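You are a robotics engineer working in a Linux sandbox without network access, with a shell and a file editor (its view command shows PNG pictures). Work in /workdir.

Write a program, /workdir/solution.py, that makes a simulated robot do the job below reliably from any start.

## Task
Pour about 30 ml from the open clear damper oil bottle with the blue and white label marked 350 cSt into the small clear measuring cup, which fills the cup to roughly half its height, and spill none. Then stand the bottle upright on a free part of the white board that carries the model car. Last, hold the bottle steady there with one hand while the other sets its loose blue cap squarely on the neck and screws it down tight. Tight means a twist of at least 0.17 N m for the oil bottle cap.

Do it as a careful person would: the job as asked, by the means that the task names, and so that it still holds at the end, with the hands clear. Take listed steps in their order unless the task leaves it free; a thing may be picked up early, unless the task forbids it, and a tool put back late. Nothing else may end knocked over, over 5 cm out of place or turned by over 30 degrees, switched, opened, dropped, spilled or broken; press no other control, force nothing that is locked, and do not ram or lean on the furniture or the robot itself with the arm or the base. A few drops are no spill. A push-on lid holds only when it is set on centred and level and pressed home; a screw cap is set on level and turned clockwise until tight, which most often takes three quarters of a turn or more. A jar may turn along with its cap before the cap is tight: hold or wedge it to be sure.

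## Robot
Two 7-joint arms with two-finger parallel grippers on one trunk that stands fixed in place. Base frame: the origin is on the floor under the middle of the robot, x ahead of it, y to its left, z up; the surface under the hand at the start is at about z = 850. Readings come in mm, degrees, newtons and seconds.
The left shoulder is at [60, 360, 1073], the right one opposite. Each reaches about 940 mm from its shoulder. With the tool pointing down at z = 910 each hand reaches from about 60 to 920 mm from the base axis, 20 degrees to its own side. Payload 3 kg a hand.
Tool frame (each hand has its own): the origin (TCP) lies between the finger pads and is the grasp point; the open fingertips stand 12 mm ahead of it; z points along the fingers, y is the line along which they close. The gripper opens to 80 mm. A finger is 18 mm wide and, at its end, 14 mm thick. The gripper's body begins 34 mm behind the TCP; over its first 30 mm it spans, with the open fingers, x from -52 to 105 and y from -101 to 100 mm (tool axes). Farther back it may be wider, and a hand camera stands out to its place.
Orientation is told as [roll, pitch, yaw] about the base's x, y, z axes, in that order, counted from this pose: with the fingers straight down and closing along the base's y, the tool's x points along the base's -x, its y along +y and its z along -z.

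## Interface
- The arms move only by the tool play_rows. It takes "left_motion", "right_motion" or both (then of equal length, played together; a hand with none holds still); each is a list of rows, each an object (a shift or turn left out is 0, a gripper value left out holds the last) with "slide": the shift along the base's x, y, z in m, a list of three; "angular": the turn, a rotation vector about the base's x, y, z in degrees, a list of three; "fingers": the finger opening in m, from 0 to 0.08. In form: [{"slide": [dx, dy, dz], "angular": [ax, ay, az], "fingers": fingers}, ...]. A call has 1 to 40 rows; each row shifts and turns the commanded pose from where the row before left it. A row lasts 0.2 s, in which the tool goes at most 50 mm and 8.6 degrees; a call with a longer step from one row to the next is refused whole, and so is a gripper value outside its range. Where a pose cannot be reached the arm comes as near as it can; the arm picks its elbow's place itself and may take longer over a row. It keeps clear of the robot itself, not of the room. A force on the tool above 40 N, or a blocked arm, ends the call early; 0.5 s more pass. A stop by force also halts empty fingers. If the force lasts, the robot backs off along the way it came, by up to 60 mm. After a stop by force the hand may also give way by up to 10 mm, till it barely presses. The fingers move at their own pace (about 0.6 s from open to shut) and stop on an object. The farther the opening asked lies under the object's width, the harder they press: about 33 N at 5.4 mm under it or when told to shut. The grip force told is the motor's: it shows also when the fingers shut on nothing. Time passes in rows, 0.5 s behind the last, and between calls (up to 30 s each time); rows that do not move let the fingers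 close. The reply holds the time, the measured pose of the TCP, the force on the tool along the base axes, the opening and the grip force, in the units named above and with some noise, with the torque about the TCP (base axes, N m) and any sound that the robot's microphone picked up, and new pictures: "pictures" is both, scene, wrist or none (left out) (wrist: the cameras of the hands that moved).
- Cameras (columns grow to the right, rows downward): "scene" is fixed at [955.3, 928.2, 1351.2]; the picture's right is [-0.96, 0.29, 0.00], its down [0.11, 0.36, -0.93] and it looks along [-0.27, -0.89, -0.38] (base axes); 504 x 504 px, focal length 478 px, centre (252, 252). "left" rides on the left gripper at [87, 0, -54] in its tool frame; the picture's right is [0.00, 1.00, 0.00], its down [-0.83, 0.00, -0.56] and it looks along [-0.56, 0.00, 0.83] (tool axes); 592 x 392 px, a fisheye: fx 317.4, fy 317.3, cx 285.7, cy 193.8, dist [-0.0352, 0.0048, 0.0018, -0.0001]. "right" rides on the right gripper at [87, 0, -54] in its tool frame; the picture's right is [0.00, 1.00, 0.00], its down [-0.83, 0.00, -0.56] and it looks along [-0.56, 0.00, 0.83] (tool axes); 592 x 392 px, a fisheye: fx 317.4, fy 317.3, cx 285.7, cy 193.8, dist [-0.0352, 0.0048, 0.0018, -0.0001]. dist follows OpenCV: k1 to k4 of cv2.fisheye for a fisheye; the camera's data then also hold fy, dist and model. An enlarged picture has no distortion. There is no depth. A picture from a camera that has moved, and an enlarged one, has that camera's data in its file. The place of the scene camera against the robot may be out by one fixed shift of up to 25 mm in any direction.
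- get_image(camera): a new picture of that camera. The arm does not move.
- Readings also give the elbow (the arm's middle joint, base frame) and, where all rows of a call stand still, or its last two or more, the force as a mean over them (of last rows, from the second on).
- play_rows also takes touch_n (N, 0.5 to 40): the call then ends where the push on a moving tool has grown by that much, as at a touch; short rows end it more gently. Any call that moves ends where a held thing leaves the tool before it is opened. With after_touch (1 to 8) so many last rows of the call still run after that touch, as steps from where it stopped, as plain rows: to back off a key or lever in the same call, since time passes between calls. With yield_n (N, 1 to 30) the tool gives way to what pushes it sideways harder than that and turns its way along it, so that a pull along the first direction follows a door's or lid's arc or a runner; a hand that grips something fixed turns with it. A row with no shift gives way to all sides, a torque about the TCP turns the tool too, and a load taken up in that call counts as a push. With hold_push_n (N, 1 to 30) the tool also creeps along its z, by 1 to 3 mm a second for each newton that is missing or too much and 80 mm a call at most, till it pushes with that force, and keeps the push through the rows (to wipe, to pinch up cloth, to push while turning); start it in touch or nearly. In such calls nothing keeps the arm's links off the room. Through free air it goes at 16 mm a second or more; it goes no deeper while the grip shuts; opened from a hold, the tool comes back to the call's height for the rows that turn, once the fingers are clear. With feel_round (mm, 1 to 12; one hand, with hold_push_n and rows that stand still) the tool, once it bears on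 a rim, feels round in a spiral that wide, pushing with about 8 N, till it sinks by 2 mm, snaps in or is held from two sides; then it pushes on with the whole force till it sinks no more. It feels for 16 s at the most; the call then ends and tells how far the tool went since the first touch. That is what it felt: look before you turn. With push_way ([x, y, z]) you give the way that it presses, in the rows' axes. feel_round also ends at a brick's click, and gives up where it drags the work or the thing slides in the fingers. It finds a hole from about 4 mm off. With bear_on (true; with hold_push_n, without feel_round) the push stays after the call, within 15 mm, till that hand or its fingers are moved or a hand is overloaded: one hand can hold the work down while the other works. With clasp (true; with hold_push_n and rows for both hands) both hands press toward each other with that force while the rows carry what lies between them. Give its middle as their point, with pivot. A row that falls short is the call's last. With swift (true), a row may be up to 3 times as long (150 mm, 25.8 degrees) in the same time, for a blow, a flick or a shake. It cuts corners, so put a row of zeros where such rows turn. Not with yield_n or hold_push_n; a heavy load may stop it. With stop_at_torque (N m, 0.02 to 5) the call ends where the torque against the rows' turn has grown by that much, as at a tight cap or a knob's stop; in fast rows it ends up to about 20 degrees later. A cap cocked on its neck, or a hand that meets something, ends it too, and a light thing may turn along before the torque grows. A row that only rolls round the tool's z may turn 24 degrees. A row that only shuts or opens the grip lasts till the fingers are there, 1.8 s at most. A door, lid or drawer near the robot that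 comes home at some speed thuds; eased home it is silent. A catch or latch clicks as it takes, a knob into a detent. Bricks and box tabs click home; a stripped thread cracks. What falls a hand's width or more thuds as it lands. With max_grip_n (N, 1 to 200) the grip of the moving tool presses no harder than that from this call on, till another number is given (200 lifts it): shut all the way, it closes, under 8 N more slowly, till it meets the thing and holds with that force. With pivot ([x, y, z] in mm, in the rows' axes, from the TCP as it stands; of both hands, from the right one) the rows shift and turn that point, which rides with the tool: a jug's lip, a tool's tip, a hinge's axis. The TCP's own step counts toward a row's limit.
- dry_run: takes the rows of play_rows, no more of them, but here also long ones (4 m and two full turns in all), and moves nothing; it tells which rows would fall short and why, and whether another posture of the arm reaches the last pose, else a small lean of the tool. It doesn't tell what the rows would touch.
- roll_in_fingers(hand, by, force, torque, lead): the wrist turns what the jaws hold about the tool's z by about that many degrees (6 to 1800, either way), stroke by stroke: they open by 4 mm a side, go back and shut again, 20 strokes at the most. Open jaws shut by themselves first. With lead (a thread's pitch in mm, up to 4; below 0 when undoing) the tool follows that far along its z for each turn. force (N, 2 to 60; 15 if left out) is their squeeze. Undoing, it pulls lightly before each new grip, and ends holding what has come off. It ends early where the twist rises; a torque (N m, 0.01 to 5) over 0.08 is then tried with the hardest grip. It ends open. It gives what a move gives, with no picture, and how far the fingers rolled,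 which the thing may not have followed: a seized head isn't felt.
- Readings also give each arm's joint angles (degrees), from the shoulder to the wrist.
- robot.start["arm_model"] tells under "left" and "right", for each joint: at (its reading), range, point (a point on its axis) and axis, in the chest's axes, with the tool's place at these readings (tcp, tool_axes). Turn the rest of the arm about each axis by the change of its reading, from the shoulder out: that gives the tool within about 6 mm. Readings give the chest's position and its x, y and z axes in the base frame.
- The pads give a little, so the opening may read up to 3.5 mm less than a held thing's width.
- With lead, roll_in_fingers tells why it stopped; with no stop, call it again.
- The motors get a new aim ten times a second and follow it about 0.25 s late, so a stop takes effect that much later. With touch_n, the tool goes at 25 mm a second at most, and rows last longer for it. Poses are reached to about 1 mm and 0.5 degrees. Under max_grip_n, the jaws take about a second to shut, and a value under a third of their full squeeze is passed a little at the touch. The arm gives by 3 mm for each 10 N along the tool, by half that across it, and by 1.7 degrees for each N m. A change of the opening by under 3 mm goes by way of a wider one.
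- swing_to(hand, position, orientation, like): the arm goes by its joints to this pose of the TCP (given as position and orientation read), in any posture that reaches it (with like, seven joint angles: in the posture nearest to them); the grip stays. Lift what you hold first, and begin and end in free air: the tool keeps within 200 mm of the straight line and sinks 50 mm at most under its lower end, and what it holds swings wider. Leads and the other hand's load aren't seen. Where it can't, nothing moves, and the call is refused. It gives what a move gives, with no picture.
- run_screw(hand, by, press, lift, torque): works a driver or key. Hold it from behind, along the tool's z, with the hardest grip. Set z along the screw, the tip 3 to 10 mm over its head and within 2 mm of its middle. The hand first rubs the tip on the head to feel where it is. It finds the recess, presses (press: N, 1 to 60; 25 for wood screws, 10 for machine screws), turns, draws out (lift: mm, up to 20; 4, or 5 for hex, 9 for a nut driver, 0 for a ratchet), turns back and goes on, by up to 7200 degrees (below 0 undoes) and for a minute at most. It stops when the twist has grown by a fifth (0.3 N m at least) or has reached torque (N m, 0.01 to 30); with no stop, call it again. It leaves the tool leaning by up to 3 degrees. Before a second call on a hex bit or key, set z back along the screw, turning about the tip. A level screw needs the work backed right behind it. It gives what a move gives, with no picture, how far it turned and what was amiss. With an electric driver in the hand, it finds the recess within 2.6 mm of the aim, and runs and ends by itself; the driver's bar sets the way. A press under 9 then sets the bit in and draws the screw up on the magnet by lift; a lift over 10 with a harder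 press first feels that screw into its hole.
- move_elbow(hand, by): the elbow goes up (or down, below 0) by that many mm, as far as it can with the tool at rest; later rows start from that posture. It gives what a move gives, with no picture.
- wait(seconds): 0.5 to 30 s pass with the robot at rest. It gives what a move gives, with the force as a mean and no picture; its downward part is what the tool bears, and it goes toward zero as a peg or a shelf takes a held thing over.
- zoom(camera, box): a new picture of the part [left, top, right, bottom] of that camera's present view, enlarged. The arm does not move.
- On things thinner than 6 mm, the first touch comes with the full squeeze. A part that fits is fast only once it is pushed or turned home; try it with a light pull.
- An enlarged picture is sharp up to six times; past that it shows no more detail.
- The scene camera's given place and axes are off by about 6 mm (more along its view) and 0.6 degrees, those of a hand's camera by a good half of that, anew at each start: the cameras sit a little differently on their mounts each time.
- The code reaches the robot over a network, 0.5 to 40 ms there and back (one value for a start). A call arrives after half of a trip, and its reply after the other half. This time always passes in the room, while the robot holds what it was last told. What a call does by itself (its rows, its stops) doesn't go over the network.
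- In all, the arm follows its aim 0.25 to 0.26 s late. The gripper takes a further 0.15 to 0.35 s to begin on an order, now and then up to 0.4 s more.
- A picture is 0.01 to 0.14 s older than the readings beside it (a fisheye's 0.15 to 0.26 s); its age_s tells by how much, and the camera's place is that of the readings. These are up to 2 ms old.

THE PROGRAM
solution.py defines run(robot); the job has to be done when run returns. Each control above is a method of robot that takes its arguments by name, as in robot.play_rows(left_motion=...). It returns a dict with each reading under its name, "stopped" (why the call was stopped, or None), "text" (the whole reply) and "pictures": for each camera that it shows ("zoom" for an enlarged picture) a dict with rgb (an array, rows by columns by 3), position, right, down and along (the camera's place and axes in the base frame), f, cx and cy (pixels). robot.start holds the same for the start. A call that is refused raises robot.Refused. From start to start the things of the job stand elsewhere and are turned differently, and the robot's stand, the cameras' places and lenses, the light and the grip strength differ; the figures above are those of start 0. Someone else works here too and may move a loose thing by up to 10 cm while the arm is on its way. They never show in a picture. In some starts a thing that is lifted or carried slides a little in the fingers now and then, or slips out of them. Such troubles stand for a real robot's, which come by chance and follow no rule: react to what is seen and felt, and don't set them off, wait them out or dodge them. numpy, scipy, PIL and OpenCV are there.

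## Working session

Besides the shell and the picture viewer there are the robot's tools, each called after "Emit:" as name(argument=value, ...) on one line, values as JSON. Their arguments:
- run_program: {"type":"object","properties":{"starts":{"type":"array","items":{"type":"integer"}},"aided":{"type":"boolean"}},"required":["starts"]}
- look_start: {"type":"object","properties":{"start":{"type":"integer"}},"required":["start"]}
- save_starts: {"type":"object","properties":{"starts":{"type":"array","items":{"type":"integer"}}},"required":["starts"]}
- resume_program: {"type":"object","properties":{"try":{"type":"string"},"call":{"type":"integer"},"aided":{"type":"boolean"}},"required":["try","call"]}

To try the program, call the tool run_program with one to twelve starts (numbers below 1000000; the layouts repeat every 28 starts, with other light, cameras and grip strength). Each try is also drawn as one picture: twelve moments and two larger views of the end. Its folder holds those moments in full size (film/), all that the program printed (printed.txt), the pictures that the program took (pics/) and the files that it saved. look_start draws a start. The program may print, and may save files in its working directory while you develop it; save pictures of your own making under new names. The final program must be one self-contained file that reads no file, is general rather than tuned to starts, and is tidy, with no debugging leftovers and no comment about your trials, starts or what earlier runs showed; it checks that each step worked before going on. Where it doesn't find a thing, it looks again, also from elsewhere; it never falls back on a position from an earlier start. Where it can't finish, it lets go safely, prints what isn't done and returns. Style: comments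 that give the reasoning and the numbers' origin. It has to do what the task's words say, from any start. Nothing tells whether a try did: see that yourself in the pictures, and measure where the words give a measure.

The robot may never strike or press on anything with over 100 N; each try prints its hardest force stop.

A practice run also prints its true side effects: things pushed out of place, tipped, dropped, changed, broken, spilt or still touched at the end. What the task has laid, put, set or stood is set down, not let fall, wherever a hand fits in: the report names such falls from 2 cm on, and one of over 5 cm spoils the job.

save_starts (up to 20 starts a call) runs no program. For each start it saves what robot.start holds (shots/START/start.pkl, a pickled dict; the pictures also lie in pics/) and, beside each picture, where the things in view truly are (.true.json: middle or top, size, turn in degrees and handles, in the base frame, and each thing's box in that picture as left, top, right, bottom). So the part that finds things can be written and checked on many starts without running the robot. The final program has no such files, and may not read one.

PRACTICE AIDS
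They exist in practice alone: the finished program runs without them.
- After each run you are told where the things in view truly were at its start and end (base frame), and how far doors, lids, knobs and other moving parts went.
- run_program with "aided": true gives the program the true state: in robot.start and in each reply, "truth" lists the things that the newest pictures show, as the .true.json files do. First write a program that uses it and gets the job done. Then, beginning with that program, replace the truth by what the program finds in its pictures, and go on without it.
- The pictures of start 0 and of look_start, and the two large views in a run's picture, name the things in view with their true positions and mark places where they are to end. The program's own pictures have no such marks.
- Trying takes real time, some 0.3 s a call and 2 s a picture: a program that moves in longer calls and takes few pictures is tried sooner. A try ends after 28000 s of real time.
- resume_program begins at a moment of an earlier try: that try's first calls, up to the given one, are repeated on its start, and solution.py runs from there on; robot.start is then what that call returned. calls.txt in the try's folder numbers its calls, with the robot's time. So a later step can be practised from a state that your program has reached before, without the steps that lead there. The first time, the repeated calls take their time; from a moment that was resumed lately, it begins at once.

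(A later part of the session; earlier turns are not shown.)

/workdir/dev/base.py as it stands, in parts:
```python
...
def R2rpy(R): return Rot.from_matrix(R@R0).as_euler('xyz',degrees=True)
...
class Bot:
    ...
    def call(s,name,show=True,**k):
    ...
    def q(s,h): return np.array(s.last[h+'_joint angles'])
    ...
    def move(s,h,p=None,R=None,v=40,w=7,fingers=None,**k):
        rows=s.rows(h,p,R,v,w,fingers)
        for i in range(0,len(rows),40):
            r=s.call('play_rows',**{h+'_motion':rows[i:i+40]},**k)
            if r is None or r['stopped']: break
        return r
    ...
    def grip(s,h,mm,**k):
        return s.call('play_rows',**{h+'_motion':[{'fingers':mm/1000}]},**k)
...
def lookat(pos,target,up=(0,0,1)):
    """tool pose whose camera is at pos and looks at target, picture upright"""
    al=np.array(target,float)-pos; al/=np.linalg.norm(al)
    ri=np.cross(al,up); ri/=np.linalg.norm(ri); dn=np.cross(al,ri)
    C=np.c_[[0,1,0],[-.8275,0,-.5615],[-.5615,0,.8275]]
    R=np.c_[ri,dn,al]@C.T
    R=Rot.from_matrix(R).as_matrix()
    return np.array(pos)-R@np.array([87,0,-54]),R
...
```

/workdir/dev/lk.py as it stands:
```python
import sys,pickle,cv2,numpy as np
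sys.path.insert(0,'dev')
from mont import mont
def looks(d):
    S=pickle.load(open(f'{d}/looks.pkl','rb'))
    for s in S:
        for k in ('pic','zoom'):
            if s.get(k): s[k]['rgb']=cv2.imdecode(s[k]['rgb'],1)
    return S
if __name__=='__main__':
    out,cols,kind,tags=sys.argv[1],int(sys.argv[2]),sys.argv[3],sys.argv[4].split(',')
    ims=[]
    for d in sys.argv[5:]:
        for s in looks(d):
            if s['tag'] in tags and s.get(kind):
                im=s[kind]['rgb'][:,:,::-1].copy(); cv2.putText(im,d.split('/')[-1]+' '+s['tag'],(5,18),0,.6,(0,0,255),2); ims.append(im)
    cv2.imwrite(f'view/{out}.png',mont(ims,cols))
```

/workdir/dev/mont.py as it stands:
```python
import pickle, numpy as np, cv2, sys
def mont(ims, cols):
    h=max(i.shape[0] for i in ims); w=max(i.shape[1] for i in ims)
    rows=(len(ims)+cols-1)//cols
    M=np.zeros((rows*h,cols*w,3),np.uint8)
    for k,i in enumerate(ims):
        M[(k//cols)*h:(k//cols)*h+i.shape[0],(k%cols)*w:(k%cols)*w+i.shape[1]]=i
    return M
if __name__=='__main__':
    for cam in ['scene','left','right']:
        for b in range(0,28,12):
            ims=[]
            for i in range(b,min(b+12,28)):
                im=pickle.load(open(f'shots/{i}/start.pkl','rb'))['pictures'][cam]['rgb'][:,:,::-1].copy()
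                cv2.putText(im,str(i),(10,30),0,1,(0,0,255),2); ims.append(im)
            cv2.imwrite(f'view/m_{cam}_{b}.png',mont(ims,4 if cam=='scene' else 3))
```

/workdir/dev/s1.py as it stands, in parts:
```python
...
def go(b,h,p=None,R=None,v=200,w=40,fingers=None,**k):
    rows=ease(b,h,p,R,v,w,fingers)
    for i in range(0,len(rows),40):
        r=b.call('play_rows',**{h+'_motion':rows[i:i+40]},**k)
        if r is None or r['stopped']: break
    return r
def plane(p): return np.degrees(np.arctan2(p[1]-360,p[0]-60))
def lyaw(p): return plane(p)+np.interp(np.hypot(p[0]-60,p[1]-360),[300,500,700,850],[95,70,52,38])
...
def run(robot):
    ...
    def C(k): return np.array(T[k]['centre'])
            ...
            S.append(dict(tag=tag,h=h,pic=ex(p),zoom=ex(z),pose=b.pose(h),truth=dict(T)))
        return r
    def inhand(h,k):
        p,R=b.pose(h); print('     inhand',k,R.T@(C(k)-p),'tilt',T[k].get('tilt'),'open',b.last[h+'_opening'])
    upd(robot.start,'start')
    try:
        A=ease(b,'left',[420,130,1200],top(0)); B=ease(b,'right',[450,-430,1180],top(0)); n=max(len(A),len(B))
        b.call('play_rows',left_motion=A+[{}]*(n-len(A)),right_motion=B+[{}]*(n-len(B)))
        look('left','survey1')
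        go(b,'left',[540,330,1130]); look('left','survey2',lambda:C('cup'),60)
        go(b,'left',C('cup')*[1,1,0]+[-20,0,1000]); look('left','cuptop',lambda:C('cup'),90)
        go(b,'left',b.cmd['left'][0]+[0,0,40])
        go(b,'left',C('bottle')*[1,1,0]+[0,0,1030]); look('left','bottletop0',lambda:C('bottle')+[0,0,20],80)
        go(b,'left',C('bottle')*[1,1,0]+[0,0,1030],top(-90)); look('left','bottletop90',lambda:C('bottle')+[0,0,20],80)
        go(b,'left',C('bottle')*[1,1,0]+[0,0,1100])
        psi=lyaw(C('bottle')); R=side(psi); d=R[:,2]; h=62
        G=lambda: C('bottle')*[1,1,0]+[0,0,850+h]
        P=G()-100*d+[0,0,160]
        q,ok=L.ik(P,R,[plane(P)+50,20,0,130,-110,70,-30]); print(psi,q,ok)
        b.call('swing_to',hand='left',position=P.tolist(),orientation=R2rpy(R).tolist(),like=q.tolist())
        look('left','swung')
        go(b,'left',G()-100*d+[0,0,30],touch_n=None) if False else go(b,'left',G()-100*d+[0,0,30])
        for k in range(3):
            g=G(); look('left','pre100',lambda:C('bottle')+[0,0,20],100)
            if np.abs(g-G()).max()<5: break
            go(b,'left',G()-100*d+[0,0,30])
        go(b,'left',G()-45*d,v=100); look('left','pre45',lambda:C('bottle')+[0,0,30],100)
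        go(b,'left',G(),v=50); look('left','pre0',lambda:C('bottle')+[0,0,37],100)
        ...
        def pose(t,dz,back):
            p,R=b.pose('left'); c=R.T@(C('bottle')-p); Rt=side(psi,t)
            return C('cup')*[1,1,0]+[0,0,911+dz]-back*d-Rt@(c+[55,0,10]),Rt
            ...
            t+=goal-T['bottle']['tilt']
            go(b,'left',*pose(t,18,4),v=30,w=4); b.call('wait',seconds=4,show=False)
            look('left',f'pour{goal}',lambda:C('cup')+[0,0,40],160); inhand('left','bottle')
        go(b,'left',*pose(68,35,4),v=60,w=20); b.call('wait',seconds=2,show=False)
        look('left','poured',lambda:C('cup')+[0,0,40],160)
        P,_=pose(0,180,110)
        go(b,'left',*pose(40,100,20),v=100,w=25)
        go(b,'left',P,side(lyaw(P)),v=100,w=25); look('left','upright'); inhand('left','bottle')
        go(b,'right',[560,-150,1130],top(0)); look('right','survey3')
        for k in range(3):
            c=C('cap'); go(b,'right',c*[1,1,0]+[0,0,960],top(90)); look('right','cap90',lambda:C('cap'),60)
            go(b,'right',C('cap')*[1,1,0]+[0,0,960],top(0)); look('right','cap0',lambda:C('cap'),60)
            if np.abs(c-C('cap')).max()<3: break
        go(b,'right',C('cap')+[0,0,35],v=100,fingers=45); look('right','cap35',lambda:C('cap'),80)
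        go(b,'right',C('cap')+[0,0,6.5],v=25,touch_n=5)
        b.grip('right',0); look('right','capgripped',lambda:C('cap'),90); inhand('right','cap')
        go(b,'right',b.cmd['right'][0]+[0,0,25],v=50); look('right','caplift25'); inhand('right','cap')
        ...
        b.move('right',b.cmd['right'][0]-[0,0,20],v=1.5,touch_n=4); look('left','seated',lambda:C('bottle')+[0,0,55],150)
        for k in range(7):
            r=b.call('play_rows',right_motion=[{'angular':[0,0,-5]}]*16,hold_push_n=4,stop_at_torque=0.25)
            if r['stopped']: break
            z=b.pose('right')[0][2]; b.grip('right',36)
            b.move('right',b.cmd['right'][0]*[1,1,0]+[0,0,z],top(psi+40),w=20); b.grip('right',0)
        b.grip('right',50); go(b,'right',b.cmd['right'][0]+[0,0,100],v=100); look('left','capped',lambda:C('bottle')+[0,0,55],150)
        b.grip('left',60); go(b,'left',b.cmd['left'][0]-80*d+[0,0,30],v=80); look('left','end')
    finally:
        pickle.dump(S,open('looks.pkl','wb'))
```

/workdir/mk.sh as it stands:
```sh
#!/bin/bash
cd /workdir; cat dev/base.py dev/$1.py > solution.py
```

View /workdir/view/a.png

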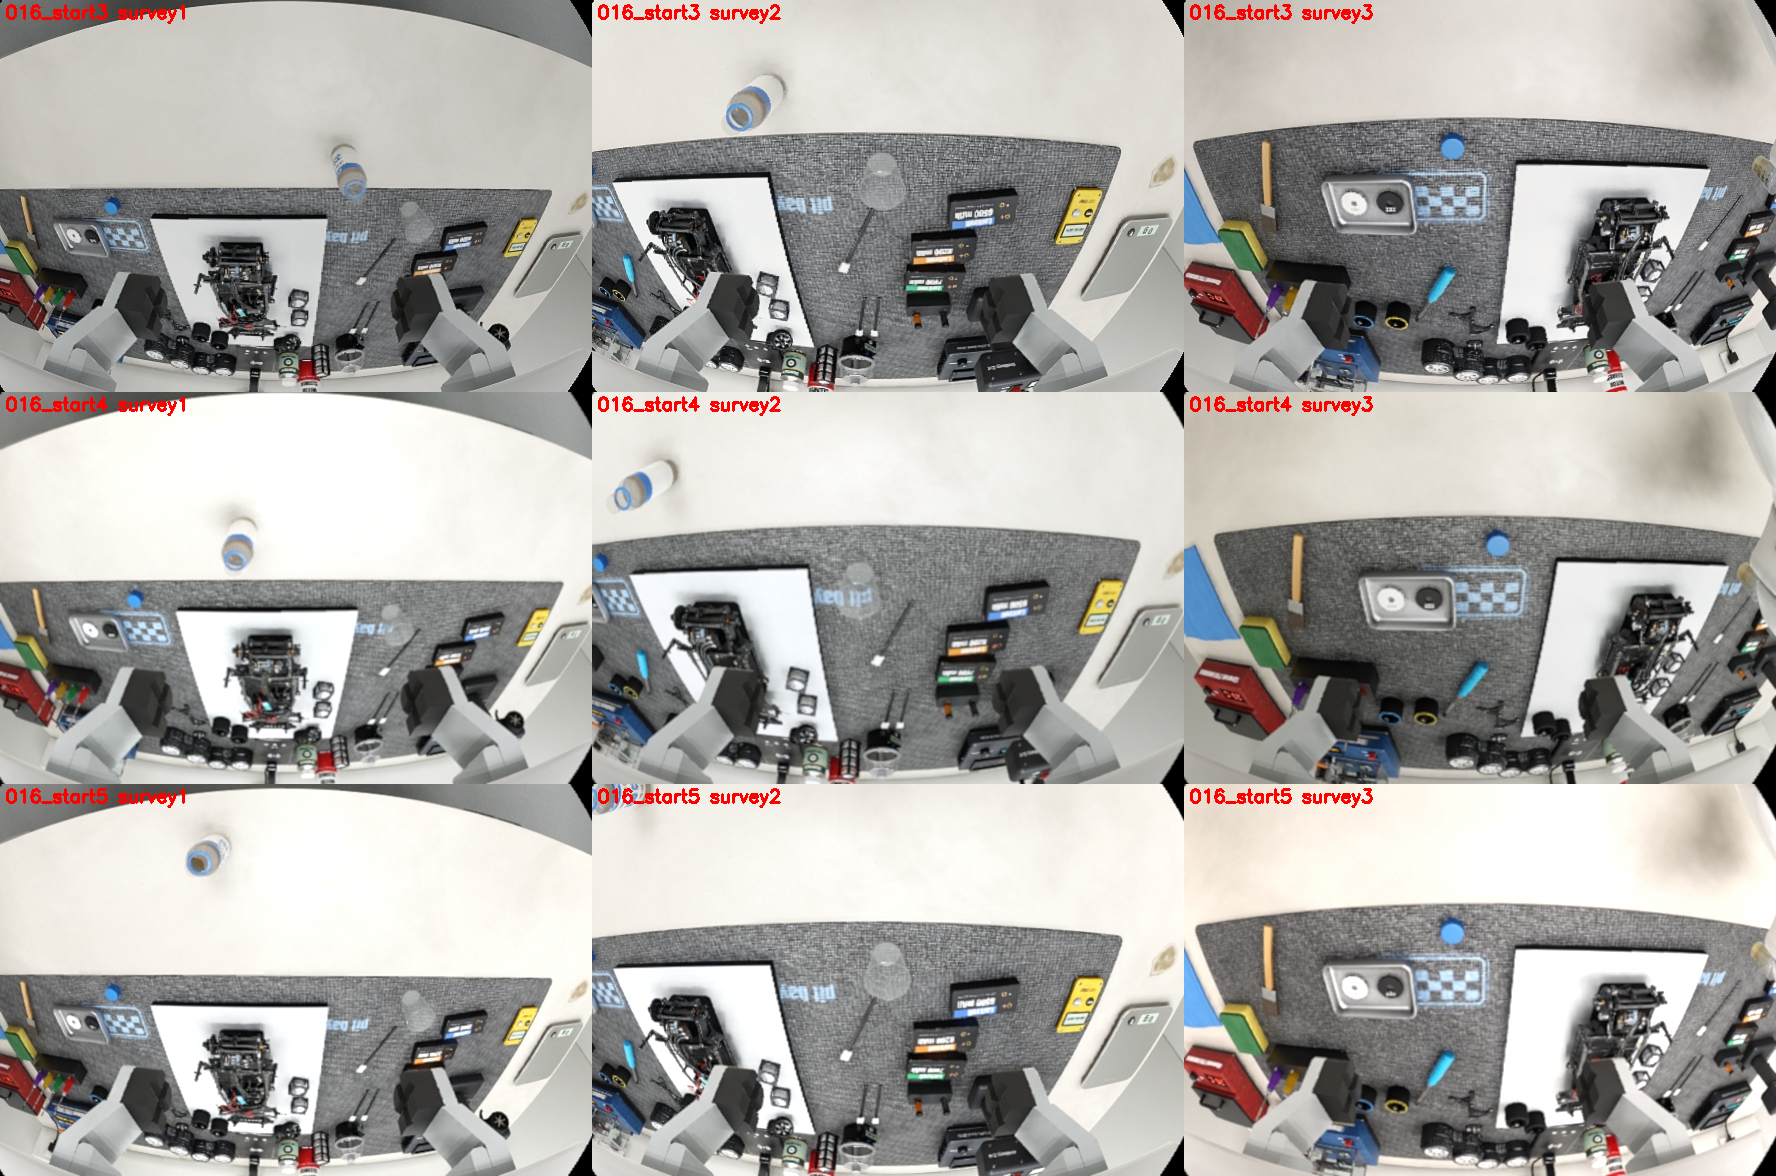

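```bash
cd /workdir; grep -n -A12 "@ gripped" runs/016_start10/log.txt | sed -e 's/ q \[[^]]*\]//' | cut -c1-260; echo; python dev/slips.py 'runs/016*' | cut -c1-250 | head -60; for s in 8 9 11; do grep -B4 -A6 "@ down" runs/016_start$s/log.txt | sed -e 's/ q \[[^]]*\]//' | cut -c1-230; echo; done
```

```text
24:  @ gripped 
25-     inhand bottle [-7.1  0.1 -0.1] tilt 0 open 35.3
26-31 play_rows left t 26.4 [499.4, 257.0, 937.1] [-123.7, 89.8, 119.2] F [-0.1, -0.1, 0.0] T [-0.01, -0.02, 0.01] o 36.7 0.3 STOP None
27-  @ lift25  bottle [498.0, 258.0, 905.0] tilt 2
28-     inhand bottle [-32.1  -1.6   0.2] tilt 2 open 36.7
29-33 play_rows left t 28.3 [499.3, 257.4, 1039.6] [-116.0, 89.8, 126.9] F [0.2, -0.6, -1.2] T [-0.01, -0.02, -0.03] o 35.2 42.1 STOP None
30-  @ lifted  bottle [499.0, 258.0, 1008.0] tilt 3
31-     inhand bottle [-31.6  -0.4   0.3] tilt 3 open 35.2
32-35 play_rows left t 29.8 [571.6, 309.6, 1067.4] [-119.6, 89.8, 123.3] F [-0.2, 0.7, -0.4] T [-0.02, 0.02, -0.01] o 35.2 42.9 STOP None
33-  @ carried  bottle [571.0, 310.0, 1036.0] tilt 3
34-     inhand bottle [-31.4  -0.6   0. ] tilt 3 open 35.2
35-37 play_rows left t 33.8 [591.9, 325.9, 1003.8] [0.1, 39.9, -139.3] F [0.0, 0.1, -0.6] T [0.02, -0.02, -0.01] o 35.2 41.6 STOP None
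36-  @ tilt50  bottle [573.0, 311.0, 983.0] tilt 51

start3 gripped:bottle[-7  0  1]t-0 capgripped:cap[0 0 6]t0 overboard:bottle[-9 -0  1]t1 hover [ 0  0 72] t0,0 seated [ 0  1 54] t0,0
start4 gripped:bottle[-7  0 -0]tnan tilt76:bottle[-8 -0  1]t-4 upright:bottle[-8 -0  1]t4 capgripped:cap[-0  0  6]t0 released shift [ 4  1 -1] hover [ 0 -2 73] t0,0 seated [ 0  0 54] t0,0
start5 gripped:bottle[-7  1 -0]t-0 capgripped:cap[0 0 5]t0 hover [ 2 -2 72] t0,0 seated [ 0  0 54] t0,0
start6 gripped:bottle[-7 -0  0]t-0 capgripped:cap[1 0 5]t0 hover [ 1 -1 72] t0,0 seated [ 0  0 53] t0,0
start8 gripped:bottle[-7 -0  0]t-0 capgripped:cap[0 0 5]t1 released shift [ -4 -10   0] hover [ 0  1 72] t1,0 seated [-1 -1 63] t1,0
start9 gripped:bottle[-7  0 -1]t-0 capgripped:cap[-0  0  5]t0 released shift [ 4 -8  0] hover [-2  1 70] t0,0 seated [ 0  0 53] t0,0
start10 gripped:bottle[-7  0 -0]t-0 lift25:bottle[-32  -2   0]t2 tilt70:bottle[-32  -1  -0]t0 upright:bottle[-32  -1  -0]t3 capgripped:cap[-1  0  6]t1 released shift [-1  2  0] hover [-1 -1 73] t0,0 seated [ 0  0 53] t0,0
start11 gripped:bottle[-8 -0 -0]t-0 upright:bottle[-12   0   1]t4 capgripped:cap[-0  0  5]t1 released shift [ 3  1 -1] hover [-1  1 73] t0,0 seated [ 0  0 53] t0,0
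start12 gripped:bottle[-7 -0  1]t-0 capgripped:cap[-0  0  5]t0 hover [ 2  0 73] t0,0 seated [-2  1 63] t0,0 end shift [ 3  0 -1]
start13 gripped:bottle[-7 -0 -1]t-0 capgripped:cap[0 0 5]t0 hover [ 1 -1 72] t0,0 seated [ 0  0 53] t0,0
start14 gripped:bottle[-8  0 -1]t-0 capgripped:cap[ 1 -0  4]t0 hover [ 3  0 74] t0,0 seated [ 0  0 53] t0,0
start15 gripped:bottle[-8 -0 -1]t-0 capgripped:cap[-0  0  5]t0 hover [-1  0 73] t0,0 seated [ 1  0 53] t0,0
  @ near  bottle [680.0, -65.0, 942.0] tilt 0
     inhand bottle [-6.8  0.3 -0.2] tilt 0 open 34.6
94 play_rows left t 105.9 [680.7, -64.8, 928.6] [-33.5, 89.9, 161.2] F [0.5, -0.3, 0.4] T [0.0, 0.02, -0.03] o 34.6 40.8 STOP stopped in row 9 (left hand): the force on the tool changed by as much as was asked; the commanded pose 
     ["stopped in row 9 (left hand): the force on the tool changed by as much as was asked; the commanded pose now lies on the row's line, as far along as the tool got"]
  @ down  bottle [680.0, -65.0, 922.0] tilt 0
     inhand bottle [-6.6  0.  -0.7] tilt 0 open 34.6
96 play_rows left t 107.1 [680.7, -64.8, 928.6] [-29.6, 89.9, 165.1] F [0.3, 0.4, 0.2] T [0.01, 0.03, -0.01] o 55.1 0.2 STOP None
  @ released  bottle [676.0, -75.0, 922.0] tilt 0
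98 play_rows left t 108.4 [676.0, -74.5, 920.7] [-28.6, 89.9, 166.2] F [0.0, -0.3, -0.3] T [0.01, 0.01, -0.03] o 55.1 0.1 STOP None
99 play_rows left t 110.0 [676.0, -74.4, 920.5] [-41.2, 89.9, 153.5] F [-0.2, 0.1, 0.0] T [0.0, 0.01, 0.0] o 35.4 40.7 STOP None
  @ regrip 

  @ near  bottle [680.0, -13.0, 942.0] tilt 0
     inhand bottle [-7.1  0.3 -1.5] tilt 0 open 35.4
94 play_rows left t 105.5 [682.2, -13.9, 929.1] [-77.0, 89.9, 118.1] F [-0.2, 0.0, -0.2] T [-0.01, -0.01, 0.01] o 35.4 40.6 STOP stopped in row 9 (left hand): the force on the tool changed by as much as was asked; the commanded po
     ["stopped in row 9 (left hand): the force on the tool changed by as much as was asked; the commanded pose now lies on the row's line, as far along as the tool got"]
  @ down  bottle [680.0, -14.0, 922.0] tilt 0
     inhand bottle [-7.1 -0.5 -2.1] tilt 0 open 35.4
96 play_rows left t 106.7 [681.9, -12.9, 929.2] [-76.8, 89.9, 118.3] F [0.5, 0.1, 0.5] T [0.01, -0.01, 0.01] o 55.4 0.1 STOP None
  @ released  bottle [684.0, -22.0, 922.0] tilt 1
98 play_rows left t 107.8 [683.7, -22.0, 919.0] [-80.4, 89.9, 114.8] F [0.0, 0.7, 0.6] T [0.03, 0.0, -0.02] o 55.4 0.1 STOP None
99 play_rows left t 108.9 [683.7, -22.0, 919.1] [-74.2, 89.9, 120.9] F [0.4, -0.6, 0.9] T [-0.03, 0.01, 0.02] o 35.6 40.7 STOP None
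  @ regrip 

  @ near  bottle [681.0, -14.0, 942.0] tilt 4
     inhand bottle [-12.9   0.2   1.1] tilt 4 open 35.0
94 play_rows left t 109.8 [679.8, -14.6, 936.1] [-36.7, 89.8, 158.2] F [0.0, 0.8, -0.1] T [0.01, -0.03, -0.04] o 35.0 28.0 STOP stopped in row 8 (left hand): the force on the tool changed by as much as was asked; the commanded pos
     ["stopped in row 8 (left hand): the force on the tool changed by as much as was asked; the commanded pose now lies on the row's line, as far along as the tool got"]
  @ down  bottle [681.0, -14.0, 923.0] tilt 4
     inhand bottle [-13.1  -0.2   1.4] tilt 4 open 35.0
96 play_rows left t 111.0 [679.8, -14.6, 936.1] [-37.0, 89.7, 157.9] F [0.2, -1.1, -0.5] T [0.05, 0.0, 0.01] o 55.1 0.1 STOP None
  @ released  bottle [684.0, -13.0, 922.0] tilt 0
98 play_rows left t 112.3 [683.6, -13.1, 920.5] [-42.8, 89.8, 152.1] F [0.4, -0.6, -0.1] T [0.01, 0.03, 0.01] o 55.1 0.1 STOP None
99 play_rows left t 114.0 [683.5, -13.2, 920.5] [-43.6, 89.7, 151.3] F [0.2, 0.3, -0.4] T [-0.03, 0.01, 0.0] o 35.1 27.8 STOP None
  @ regrip 
/workdir/dev/slips.py:11: RuntimeWarning: invalid value encountered in arccos
  c=R.T@(np.array(T[k]['centre'])-p); t=T[k]['tilt']-(np.degrees(np.arccos(R[2,0])) if k=='bottle' else 0)
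```

```bash
cd /workdir; cat > src/vision.py <<'EOF'
import itertools
from typing import NamedTuple

import cv2
import numpy as np
from scipy.ndimage import gaussian_filter1d
from scipy.optimize import least_squares
from scipy.spatial.transform import Rotation

UP = np.array([0.0, 0.0, 1.0])
TABLE_Z = 850.0
MAT_Z = TABLE_Z + 3
BOARD_Z = MAT_Z + 14
CUP_HEIGHT = 58.0


def unit(v):
    return v / (np.linalg.norm(v, axis=-1, keepdims=True) + 1e-9)


def dot(a, b):
    return np.sum(a * b, axis=-1, keepdims=True)


def grid(*axes):
    """Every combination of the given values, one to a row."""
    return np.stack(np.meshgrid(*axes, indexing="ij"), -1).reshape(-1, len(axes)).astype(float)


def around(middle, reach, step):
    return middle + step * np.arange(-int(reach / step), int(reach / step) + 1)


class Picture:
    """A camera picture, read at points of the room."""

    def __init__(self, data, shift=0.0):
        self.data = data
        self.eye = np.array(data["position"]) + shift
        self.axes = np.array([data["right"], data["down"], data["along"]])
        red, green, blue = np.moveaxis(data["rgb"].astype(np.float32) / 255, -1, 0)
        self.layers = {"grey": (red + green + blue) / 3, "blue": blue - red, "amber": (red + green) / 2 - blue}

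    def project(self, points):
        data = self.data
        x, y, z = np.moveaxis((points - self.eye) @ self.axes.T, -1, 0)
        if data.get("model") == "fisheye":
            radius = np.hypot(x, y) + 1e-9
            angle = np.arctan2(radius, z)
            gain = angle * np.polyval([*data["dist"][::-1], 1], angle ** 2) / radius
        else:
            gain = 1 / np.maximum(z, 1e-3)
        return np.stack([data["cx"] + data["f"] * x * gain, data["cy"] + data.get("fy", data["f"]) * y * gain], -1)

    def blurred(self, layer, mm, point):
        """The layer, smoothed over so many mm at the distance of the point."""
        return cv2.GaussianBlur(self.layers[layer], (0, 0), mm * self.data["f"] / np.linalg.norm(point - self.eye))

    def read(self, image, points):
        """The image's values at the points; NaN outside of it."""
        pixels = self.project(points).reshape(len(points), -1, 2).astype(np.float32)
        return cv2.remap(image, pixels, None, cv2.INTER_LINEAR, borderValue=np.nan).reshape(points.shape[:-1])


class Cone(NamedTuple):
    """A cut cone. Each field may hold many cones at once."""
    foot: np.ndarray
    axis: np.ndarray
    height: float
    foot_radius: float
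    top_radius: float

    def outline(self, eye, count, part=1.0):
        """Points on the outline that an eye above the cone sees, with the outward normals across the view.

        Each half of the outline runs along the near rim of the foot, up the side and along the far
        rim of the top; `part` is how much of that last stretch is taken.
        """
        foot, axis = self.foot[..., None, :], self.axis[..., None, :]
        height, r0, r1 = (np.asarray(v, float)[..., None, None] for v in self[2:])
        to_eye = eye - foot
        rise = dot(to_eye, axis)
        near = unit(to_eye - rise * axis)
        run = dot(to_eye, near) + 1e-6
        graze = np.arccos(np.clip((r0 + (r1 - r0) * rise / height) / run, -1, 1))
        low, side, high = r0 * graze, height * np.sin(graze) * run / np.hypot(run, rise), r1 * (np.pi - graze)
        walk = (np.arange(count)[:, None] + 0.5) * 2 / count - 1
        across = np.sign(walk) * np.cross(axis, near)

        def point(share):
            way = share * (low + side + part * high)
            angle = np.minimum(way, low) / r0 + np.maximum(way - low - side, 0) / r1
            up = np.clip((way - low) / (side + 1e-6), 0, 1)
            return foot + up * height * axis + (r0 + up * (r1 - r0)) * (np.cos(angle) * near + np.sin(angle) * across)

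        points = point(np.abs(walk))
        tangents = np.sign(walk) * (point(np.abs(walk) + 1e-4) - points)
        return points, unit(np.cross(tangents, eye - points))


class Look(NamedTuple):
    """How a thing stands out from what is behind it."""
    layer: str
    contrast: float  # the step in that layer at which a piece of outline counts in full
    gap: float  # mm to either side of the outline at which the step is read
    hole: float = 0.0  # mm inside of the outline at which the thing has ended again
    part: float = 1.0  # see Cone.outline


def agreement(picture, look, cones):
    """For each cone, how well its outline shows in the picture, from -1 to 1."""
    points, normals = cones.outline(picture.eye, 32, look.part)
    image = picture.blurred(look.layer, look.gap / 2, points.mean((0, 1)))
    inside, outside = (picture.read(image, points + way * look.gap * normals) for way in (-1, 1))
    if look.hole:
        outside = np.maximum(outside, picture.read(image, points - look.hole * normals))
    return np.nan_to_num(np.tanh((inside - outside) / look.contrast)).mean(-1)


def scan(picture, look, model, guesses):
    """The guess whose outline agrees best with the picture, and that agreement."""
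    scores = np.concatenate([agreement(picture, look, model(guesses[i:i + 2000]))
                             for i in range(0, len(guesses), 2000)])
    return guesses[scores.argmax()], scores.max()


def refine(picture, look, model, values):
    """Fits the model to the edges next to its outline, within an ever narrower band."""
    for band in look.gap * np.array([1.2, 0.8, 0.5, 0.35, 0.35]):
        points, normals = model(values).outline(picture.eye, 80, look.part)
        offsets = np.linspace(-3, 3, 61) * band
        image = picture.blurred(look.layer, look.gap / 6, points.mean(0))
        profiles = picture.read(image, points[:, None] + offsets[:, None] * normals[:, None])
        steps = np.nan_to_num(-gaussian_filter1d(profiles, 1.5, order=1)) * np.exp(-0.5 * (offsets / band) ** 2)
        edges = points + offsets[steps.argmax(1), None] * normals
        weights = np.clip(steps.max(1) / (np.median(steps.max(1)) + 1e-9), 0, 1)

        def misfit(trial):
            return weights * dot(model(trial).outline(picture.eye, 80, look.part)[0] - edges, normals)[:, 0]

        values = least_squares(misfit, values, loss="cauchy", f_scale=band / 4, max_nfev=15).x
    return values
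EOF
cat > dev/t1.py <<'EOF'
import sys,glob,time; sys.path[:0]=['dev','src']
from vision import *
from lk import looks
from mont import mont
np.set_printoptions(precision=2,suppress=True,linewidth=200)
def runs(): return sorted(glob.glob('runs/013_*')+glob.glob('runs/016_*'),key=lambda s:int(s.split('start')[1]))
def foot(s,k):
    t=s['truth'][k]; return np.array([*t['centre'][:2],t['foot_top_z'][0]])
ring=lambda p: Cone(p+93.8*UP,UP,1.3,12.8,12.8)
cup=lambda p: Cone(p,UP,58,16.4,24)
cap=lambda p: Cone(p,UP,15.5,13,13)
RING=Look('blue',.15,1.2,5); CUP=Look('grey',.06,2.5); CAP=Look('blue',.25,2.)
def draw(pic,cone,im=None,col=(0,0,255),n=40,part=1):
    if im is None: im=pic.data['rgb'][:,:,::-1].copy()
    for u in pic.project(cone.outline(pic.eye,n,part)[0]): cv2.circle(im,(int(round(u[0])),int(round(u[1]))),1,col,-1)
    return im
def best2(pic,look,model,G):
    sc=np.concatenate([agreement(pic,look,model(G[i:i+2000])) for i in range(0,len(G),2000)])
    b=G[sc.argmax()]; far=np.linalg.norm(G-b,axis=1)>30
    return b,sc.max(),G[far][sc[far].argmax()],sc[far].max()
if __name__=='__main__':
  for d in runs():
    S={s['tag']:s for s in looks(d)}
    for tag,k,look,model,z,st in [('survey1','bottle',RING,ring,850,2),('survey1','cup',CUP,cup,853,4),('survey2','cup',CUP,cup,853,4),('survey3','cap',CAP,cap,853,3)]:
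        s=S[tag]; pic=Picture(s['pic']); t=time.time(); p=s['pose'][0]
        b,sc,b2,s2=best2(pic,look,model,grid(np.arange(250,860,st),around(p[1],450,st),[z]))
        print(d[9:],tag,k,b-foot(s,k),'%.2f'%sc,'2nd',b2,'%.2f %.1fs'%(s2,time.time()-t))
EOF
python dev/t1.py | sort -k2,3 -s
```

```text
start1 survey1 bottle [-3.  -4.7  0. ] 0.55 2nd [640.  -85.7 850. ] 0.14 1.3s
start2 survey1 bottle [1.  3.1 0. ] 0.80 2nd [636.  413.1 850. ] 0.12 1.1s
start3 survey1 bottle [-4.  -2.5  0. ] 0.64 2nd [492.  177.5 850. ] 0.08 1.1s
start4 survey1 bottle [-4. -4.  0.] 0.60 2nd [600. -50. 850.] 0.12 1.1s
start5 survey1 bottle [ 2. -1.  0.] 0.84 2nd [606. -87. 850.] 0.13 1.1s
start6 survey1 bottle [ 1.  -5.7  0. ] 0.87 2nd [592.  -51.7 850. ] 0.13 1.1s
start7 survey1 bottle [-4.  -0.4  0. ] 0.35 2nd [ 602.  -124.4  850. ] 0.10 1.1s
start8 survey1 bottle [-1.  -5.4  0. ] 0.84 2nd [602.  -89.4 850. ] 0.10 1.1s
start9 survey1 bottle [2.  2.3 0. ] 0.91 2nd [602.  -39.7 850. ] 0.13 1.1s
start10 survey1 bottle [4. 3. 0.] 0.62 2nd [606. -44. 850.] 0.11 1.1s
start11 survey1 bottle [-2.   2.3  0. ] 0.68 2nd [600.  -41.7 850. ] 0.10 1.1s
start12 survey1 bottle [-1.  -2.9  0. ] 0.54 2nd [640.  -87.9 850. ] 0.08 1.1s
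start13 survey1 bottle [-2.  -1.8  0. ] 0.73 2nd [600.  -85.8 850. ] 0.10 1.1s
start14 survey1 bottle [0.  6.8 0. ] 0.44 2nd [ 494.  -170.2  850. ] 0.14 1.1s
start15 survey1 bottle [-1.  -2.3  0. ] 0.73 2nd [642.  -48.3 850. ] 0.12 1.1s
start18 survey1 bottle [-1. -2.  0.] 0.84 2nd [598. -86. 850.] 0.09 1.1s
start1 survey1 cup [1.  3.3 0. ] 0.90 2nd [794.   66.3 853. ] 0.67 0.3s
start2 survey1 cup [-2.   0.1  0. ] 0.77 2nd [ 690.  -218.9  853. ] 0.63 0.3s
start3 survey1 cup [-2.   0.5  0. ] 0.86 2nd [854.  117.5 853. ] 0.73 0.3s
start4 survey1 cup [ 191. -147.    0.] 0.70 2nd [658. 306. 853.] 0.69 0.3s
start5 survey1 cup [9. 2. 0.] 0.84 2nd [ 690. -283.  853.] 0.64 0.3s
start6 survey1 cup [4.  3.3 0. ] 0.90 2nd [806.  162.3 853. ] 0.69 0.3s
start7 survey1 cup [-1.  -1.4  0. ] 0.79 2nd [854.   65.6 853. ] 0.66 0.2s
start8 survey1 cup [ 198.  -249.4    0. ] 0.69 2nd [658.  354.6 853. ] 0.69 0.2s
start9 survey1 cup [-2.   1.3  0. ] 0.78 2nd [842.  470.3 853. ] 0.66 0.3s
start10 survey1 cup [3. 2. 0.] 0.84 2nd [854. 166. 853.] 0.69 0.2s
start11 survey1 cup [-2.  -0.7  0. ] 0.82 2nd [842.  166.3 853. ] 0.64 0.2s
start12 survey1 cup [ 3.  -2.9  0. ] 0.81 2nd [ 738.  -133.9  853. ] 0.59 0.2s
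start13 survey1 cup [-2.  -3.8  0. ] 0.86 2nd [854.  114.2 853. ] 0.75 0.3s
start14 survey1 cup [ 1.  -2.2  0. ] 0.87 2nd [846.   69.8 853. ] 0.70 0.2s
start15 survey1 cup [ 0.  -0.3  0. ] 0.76 2nd [838.  469.7 853. ] 0.63 0.3s
start18 survey1 cup [-2. -4.  0.] 0.79 2nd [854. 162. 853.] 0.73 0.3s
start1 survey2 cup [-3.  -0.6  0. ] 0.94 2nd [814.  490.4 853. ] 0.64 0.3s
start2 survey2 cup [-2.   1.2  0. ] 0.89 2nd [810.  234.2 853. ] 0.59 0.3s
start3 survey2 cup [-2.  -1.9  0. ] 0.86 2nd [794.  399.1 853. ] 0.55 0.3s
start4 survey2 cup [-1.  -3.4  0. ] 0.77 2nd [830.   17.6 853. ] 0.61 0.3s
start5 survey2 cup [ 5.  -2.2  0. ] 0.92 2nd [802.  396.8 853. ] 0.66 0.3s
start6 survey2 cup [4.  3.5 0. ] 0.85 2nd [826.  178.5 853. ] 0.54 0.3s
start7 survey2 cup [171. 123.   0.] 0.69 2nd [670. -62. 853.] 0.62 0.2s
start8 survey2 cup [-2.  -6.5  0. ] 0.85 2nd [794.  393.5 853. ] 0.61 0.2s
start9 survey2 cup [2.  1.5 0. ] 0.70 2nd [830.   30.5 853. ] 0.51 0.3s
start10 survey2 cup [7.  4.5 0. ] 0.91 2nd [814.  232.5 853. ] 0.60 0.3s
start11 survey2 cup [-2.  -0.6  0. ] 0.86 2nd [826.   30.4 853. ] 0.54 0.2s
start12 survey2 cup [-1.  -5.5  0. ] 0.61 2nd [846.  -24.5 853. ] 0.58 0.2s
start13 survey2 cup [-2.  -3.4  0. ] 0.87 2nd [794.  398.6 853. ] 0.59 0.3s
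start14 survey2 cup [5.  2.6 0. ] 0.92 2nd [838.  -73.4 853. ] 0.70 0.2s
start15 survey2 cup [0. 0. 0.] 0.84 2nd [858. 230. 853.] 0.61 0.3s
start18 survey2 cup [-2.  -3.3  0. ] 0.95 2nd [814.  182.7 853. ] 0.58 0.2s
start1 survey3 cap [ 5.  -1.1  0. ] 0.80 2nd [ 847.  -558.1  853. ] 0.28 0.4s
start2 survey3 cap [-2.  3.  0.] 0.79 2nd [ 844. -135.  853.] 0.45 0.4s
start3 survey3 cap [-2.  -2.3  0. ] 0.81 2nd [ 847.  -187.3  853. ] 0.46 0.5s
start4 survey3 cap [ 4.  -0.6  0. ] 0.79 2nd [ 853.  -135.6  853. ] 0.43 0.4s
start5 survey3 cap [-2.  -0.9  0. ] 0.86 2nd [ 847.  -188.9  853. ] 0.50 0.5s
start6 survey3 cap [3.  3.2 0. ] 0.77 2nd [ 802.  -131.8  853. ] 0.44 0.4s
start7 survey3 cap [-2.   0.2  0. ] 0.85 2nd [ 850.  -234.8  853. ] 0.51 0.4s
start8 survey3 cap [-2.   1.6  0. ] 0.84 2nd [ 847.  -186.4  853. ] 0.46 0.4s
start9 survey3 cap [1.  2.1 0. ] 0.84 2nd [ 850.  -132.9  853. ] 0.47 0.4s
start10 survey3 cap [1.  0.9 0. ] 0.78 2nd [ 853.  -134.1  853. ] 0.42 0.4s
start11 survey3 cap [-5.  -0.2  0. ] 0.80 2nd [ 847.  -135.2  853. ] 0.45 0.4s
start12 survey3 cap [-1.  -0.6  0. ] 0.81 2nd [ 751.  -209.6  853. ] 0.27 0.4s
start13 survey3 cap [1.  1.6 0. ] 0.81 2nd [ 844.  -186.4  853. ] 0.45 0.4s
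start14 survey3 cap [0.  0.5 0. ] 0.88 2nd [ 799.  -237.5  853. ] 0.51 0.5s
start15 survey3 cap [-4.   0.6  0. ] 0.80 2nd [ 832.  -581.4  853. ] 0.36 0.5s
start18 survey3 cap [-3.  3.  0.] 0.80 2nd [ 796. -132.  853.] 0.46 0.4s
```

```bash
cd /workdir; python - <<'EOF'
s=open('dev/s1.py').read()
s=s.replace("""        look('left','survey1')
""","""        c=C('cup'); new=c+[-95 if int(c[1])%2 else -55,10,0]
        go(b,'left',c+[0,0,120]); go(b,'left',c+[0,0,15],v=80); b.grip('left',0,max_grip_n=10)
        go(b,'left',c+[0,0,30],v=50); go(b,'left',new+[0,0,30],v=80); b.move('left',new+[0,0,8],v=3,touch_n=3); b.grip('left',52,max_grip_n=200); b.grip('left',80)
        go(b,'left',new+[0,0,200]); go(b,'left',[420,130,1200])
        look('left','survey1')
""")
s=s.replace("like=q.tolist())","like=[float(plane(P)+50),20,0,130,-110,70,-30])")
i=s.index("        go(b,'right',[560,-150,1130]"); j=s.index("    finally:")
s=s[:i]+"""        go(b,'left',*pose(50,100,70),v=100,w=25); look('left','after50',lambda:C('cup')+[0,0,20],90)
        go(b,'left',P+[0,150,100],side(lyaw(P+[0,150,100])),v=100,w=25)
        e=C('cup')+[-95,-115,75]; pp,RR=lookat(e,C('cup')+[0,0,5])
        b.call('swing_to',hand='right',position=(pp+[0,0,130]).tolist(),orientation=R2rpy(RR).tolist())
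        go(b,'right',pp+[0,0,20],RR,v=80,touch_n=5); b.call('wait',seconds=1,show=False); look('right','side',lambda:C('cup'),100)
"""+s[j:]
open('dev/s2.py','w').write(s)
EOF
./mk.sh s2
```

```text
(no output)
```

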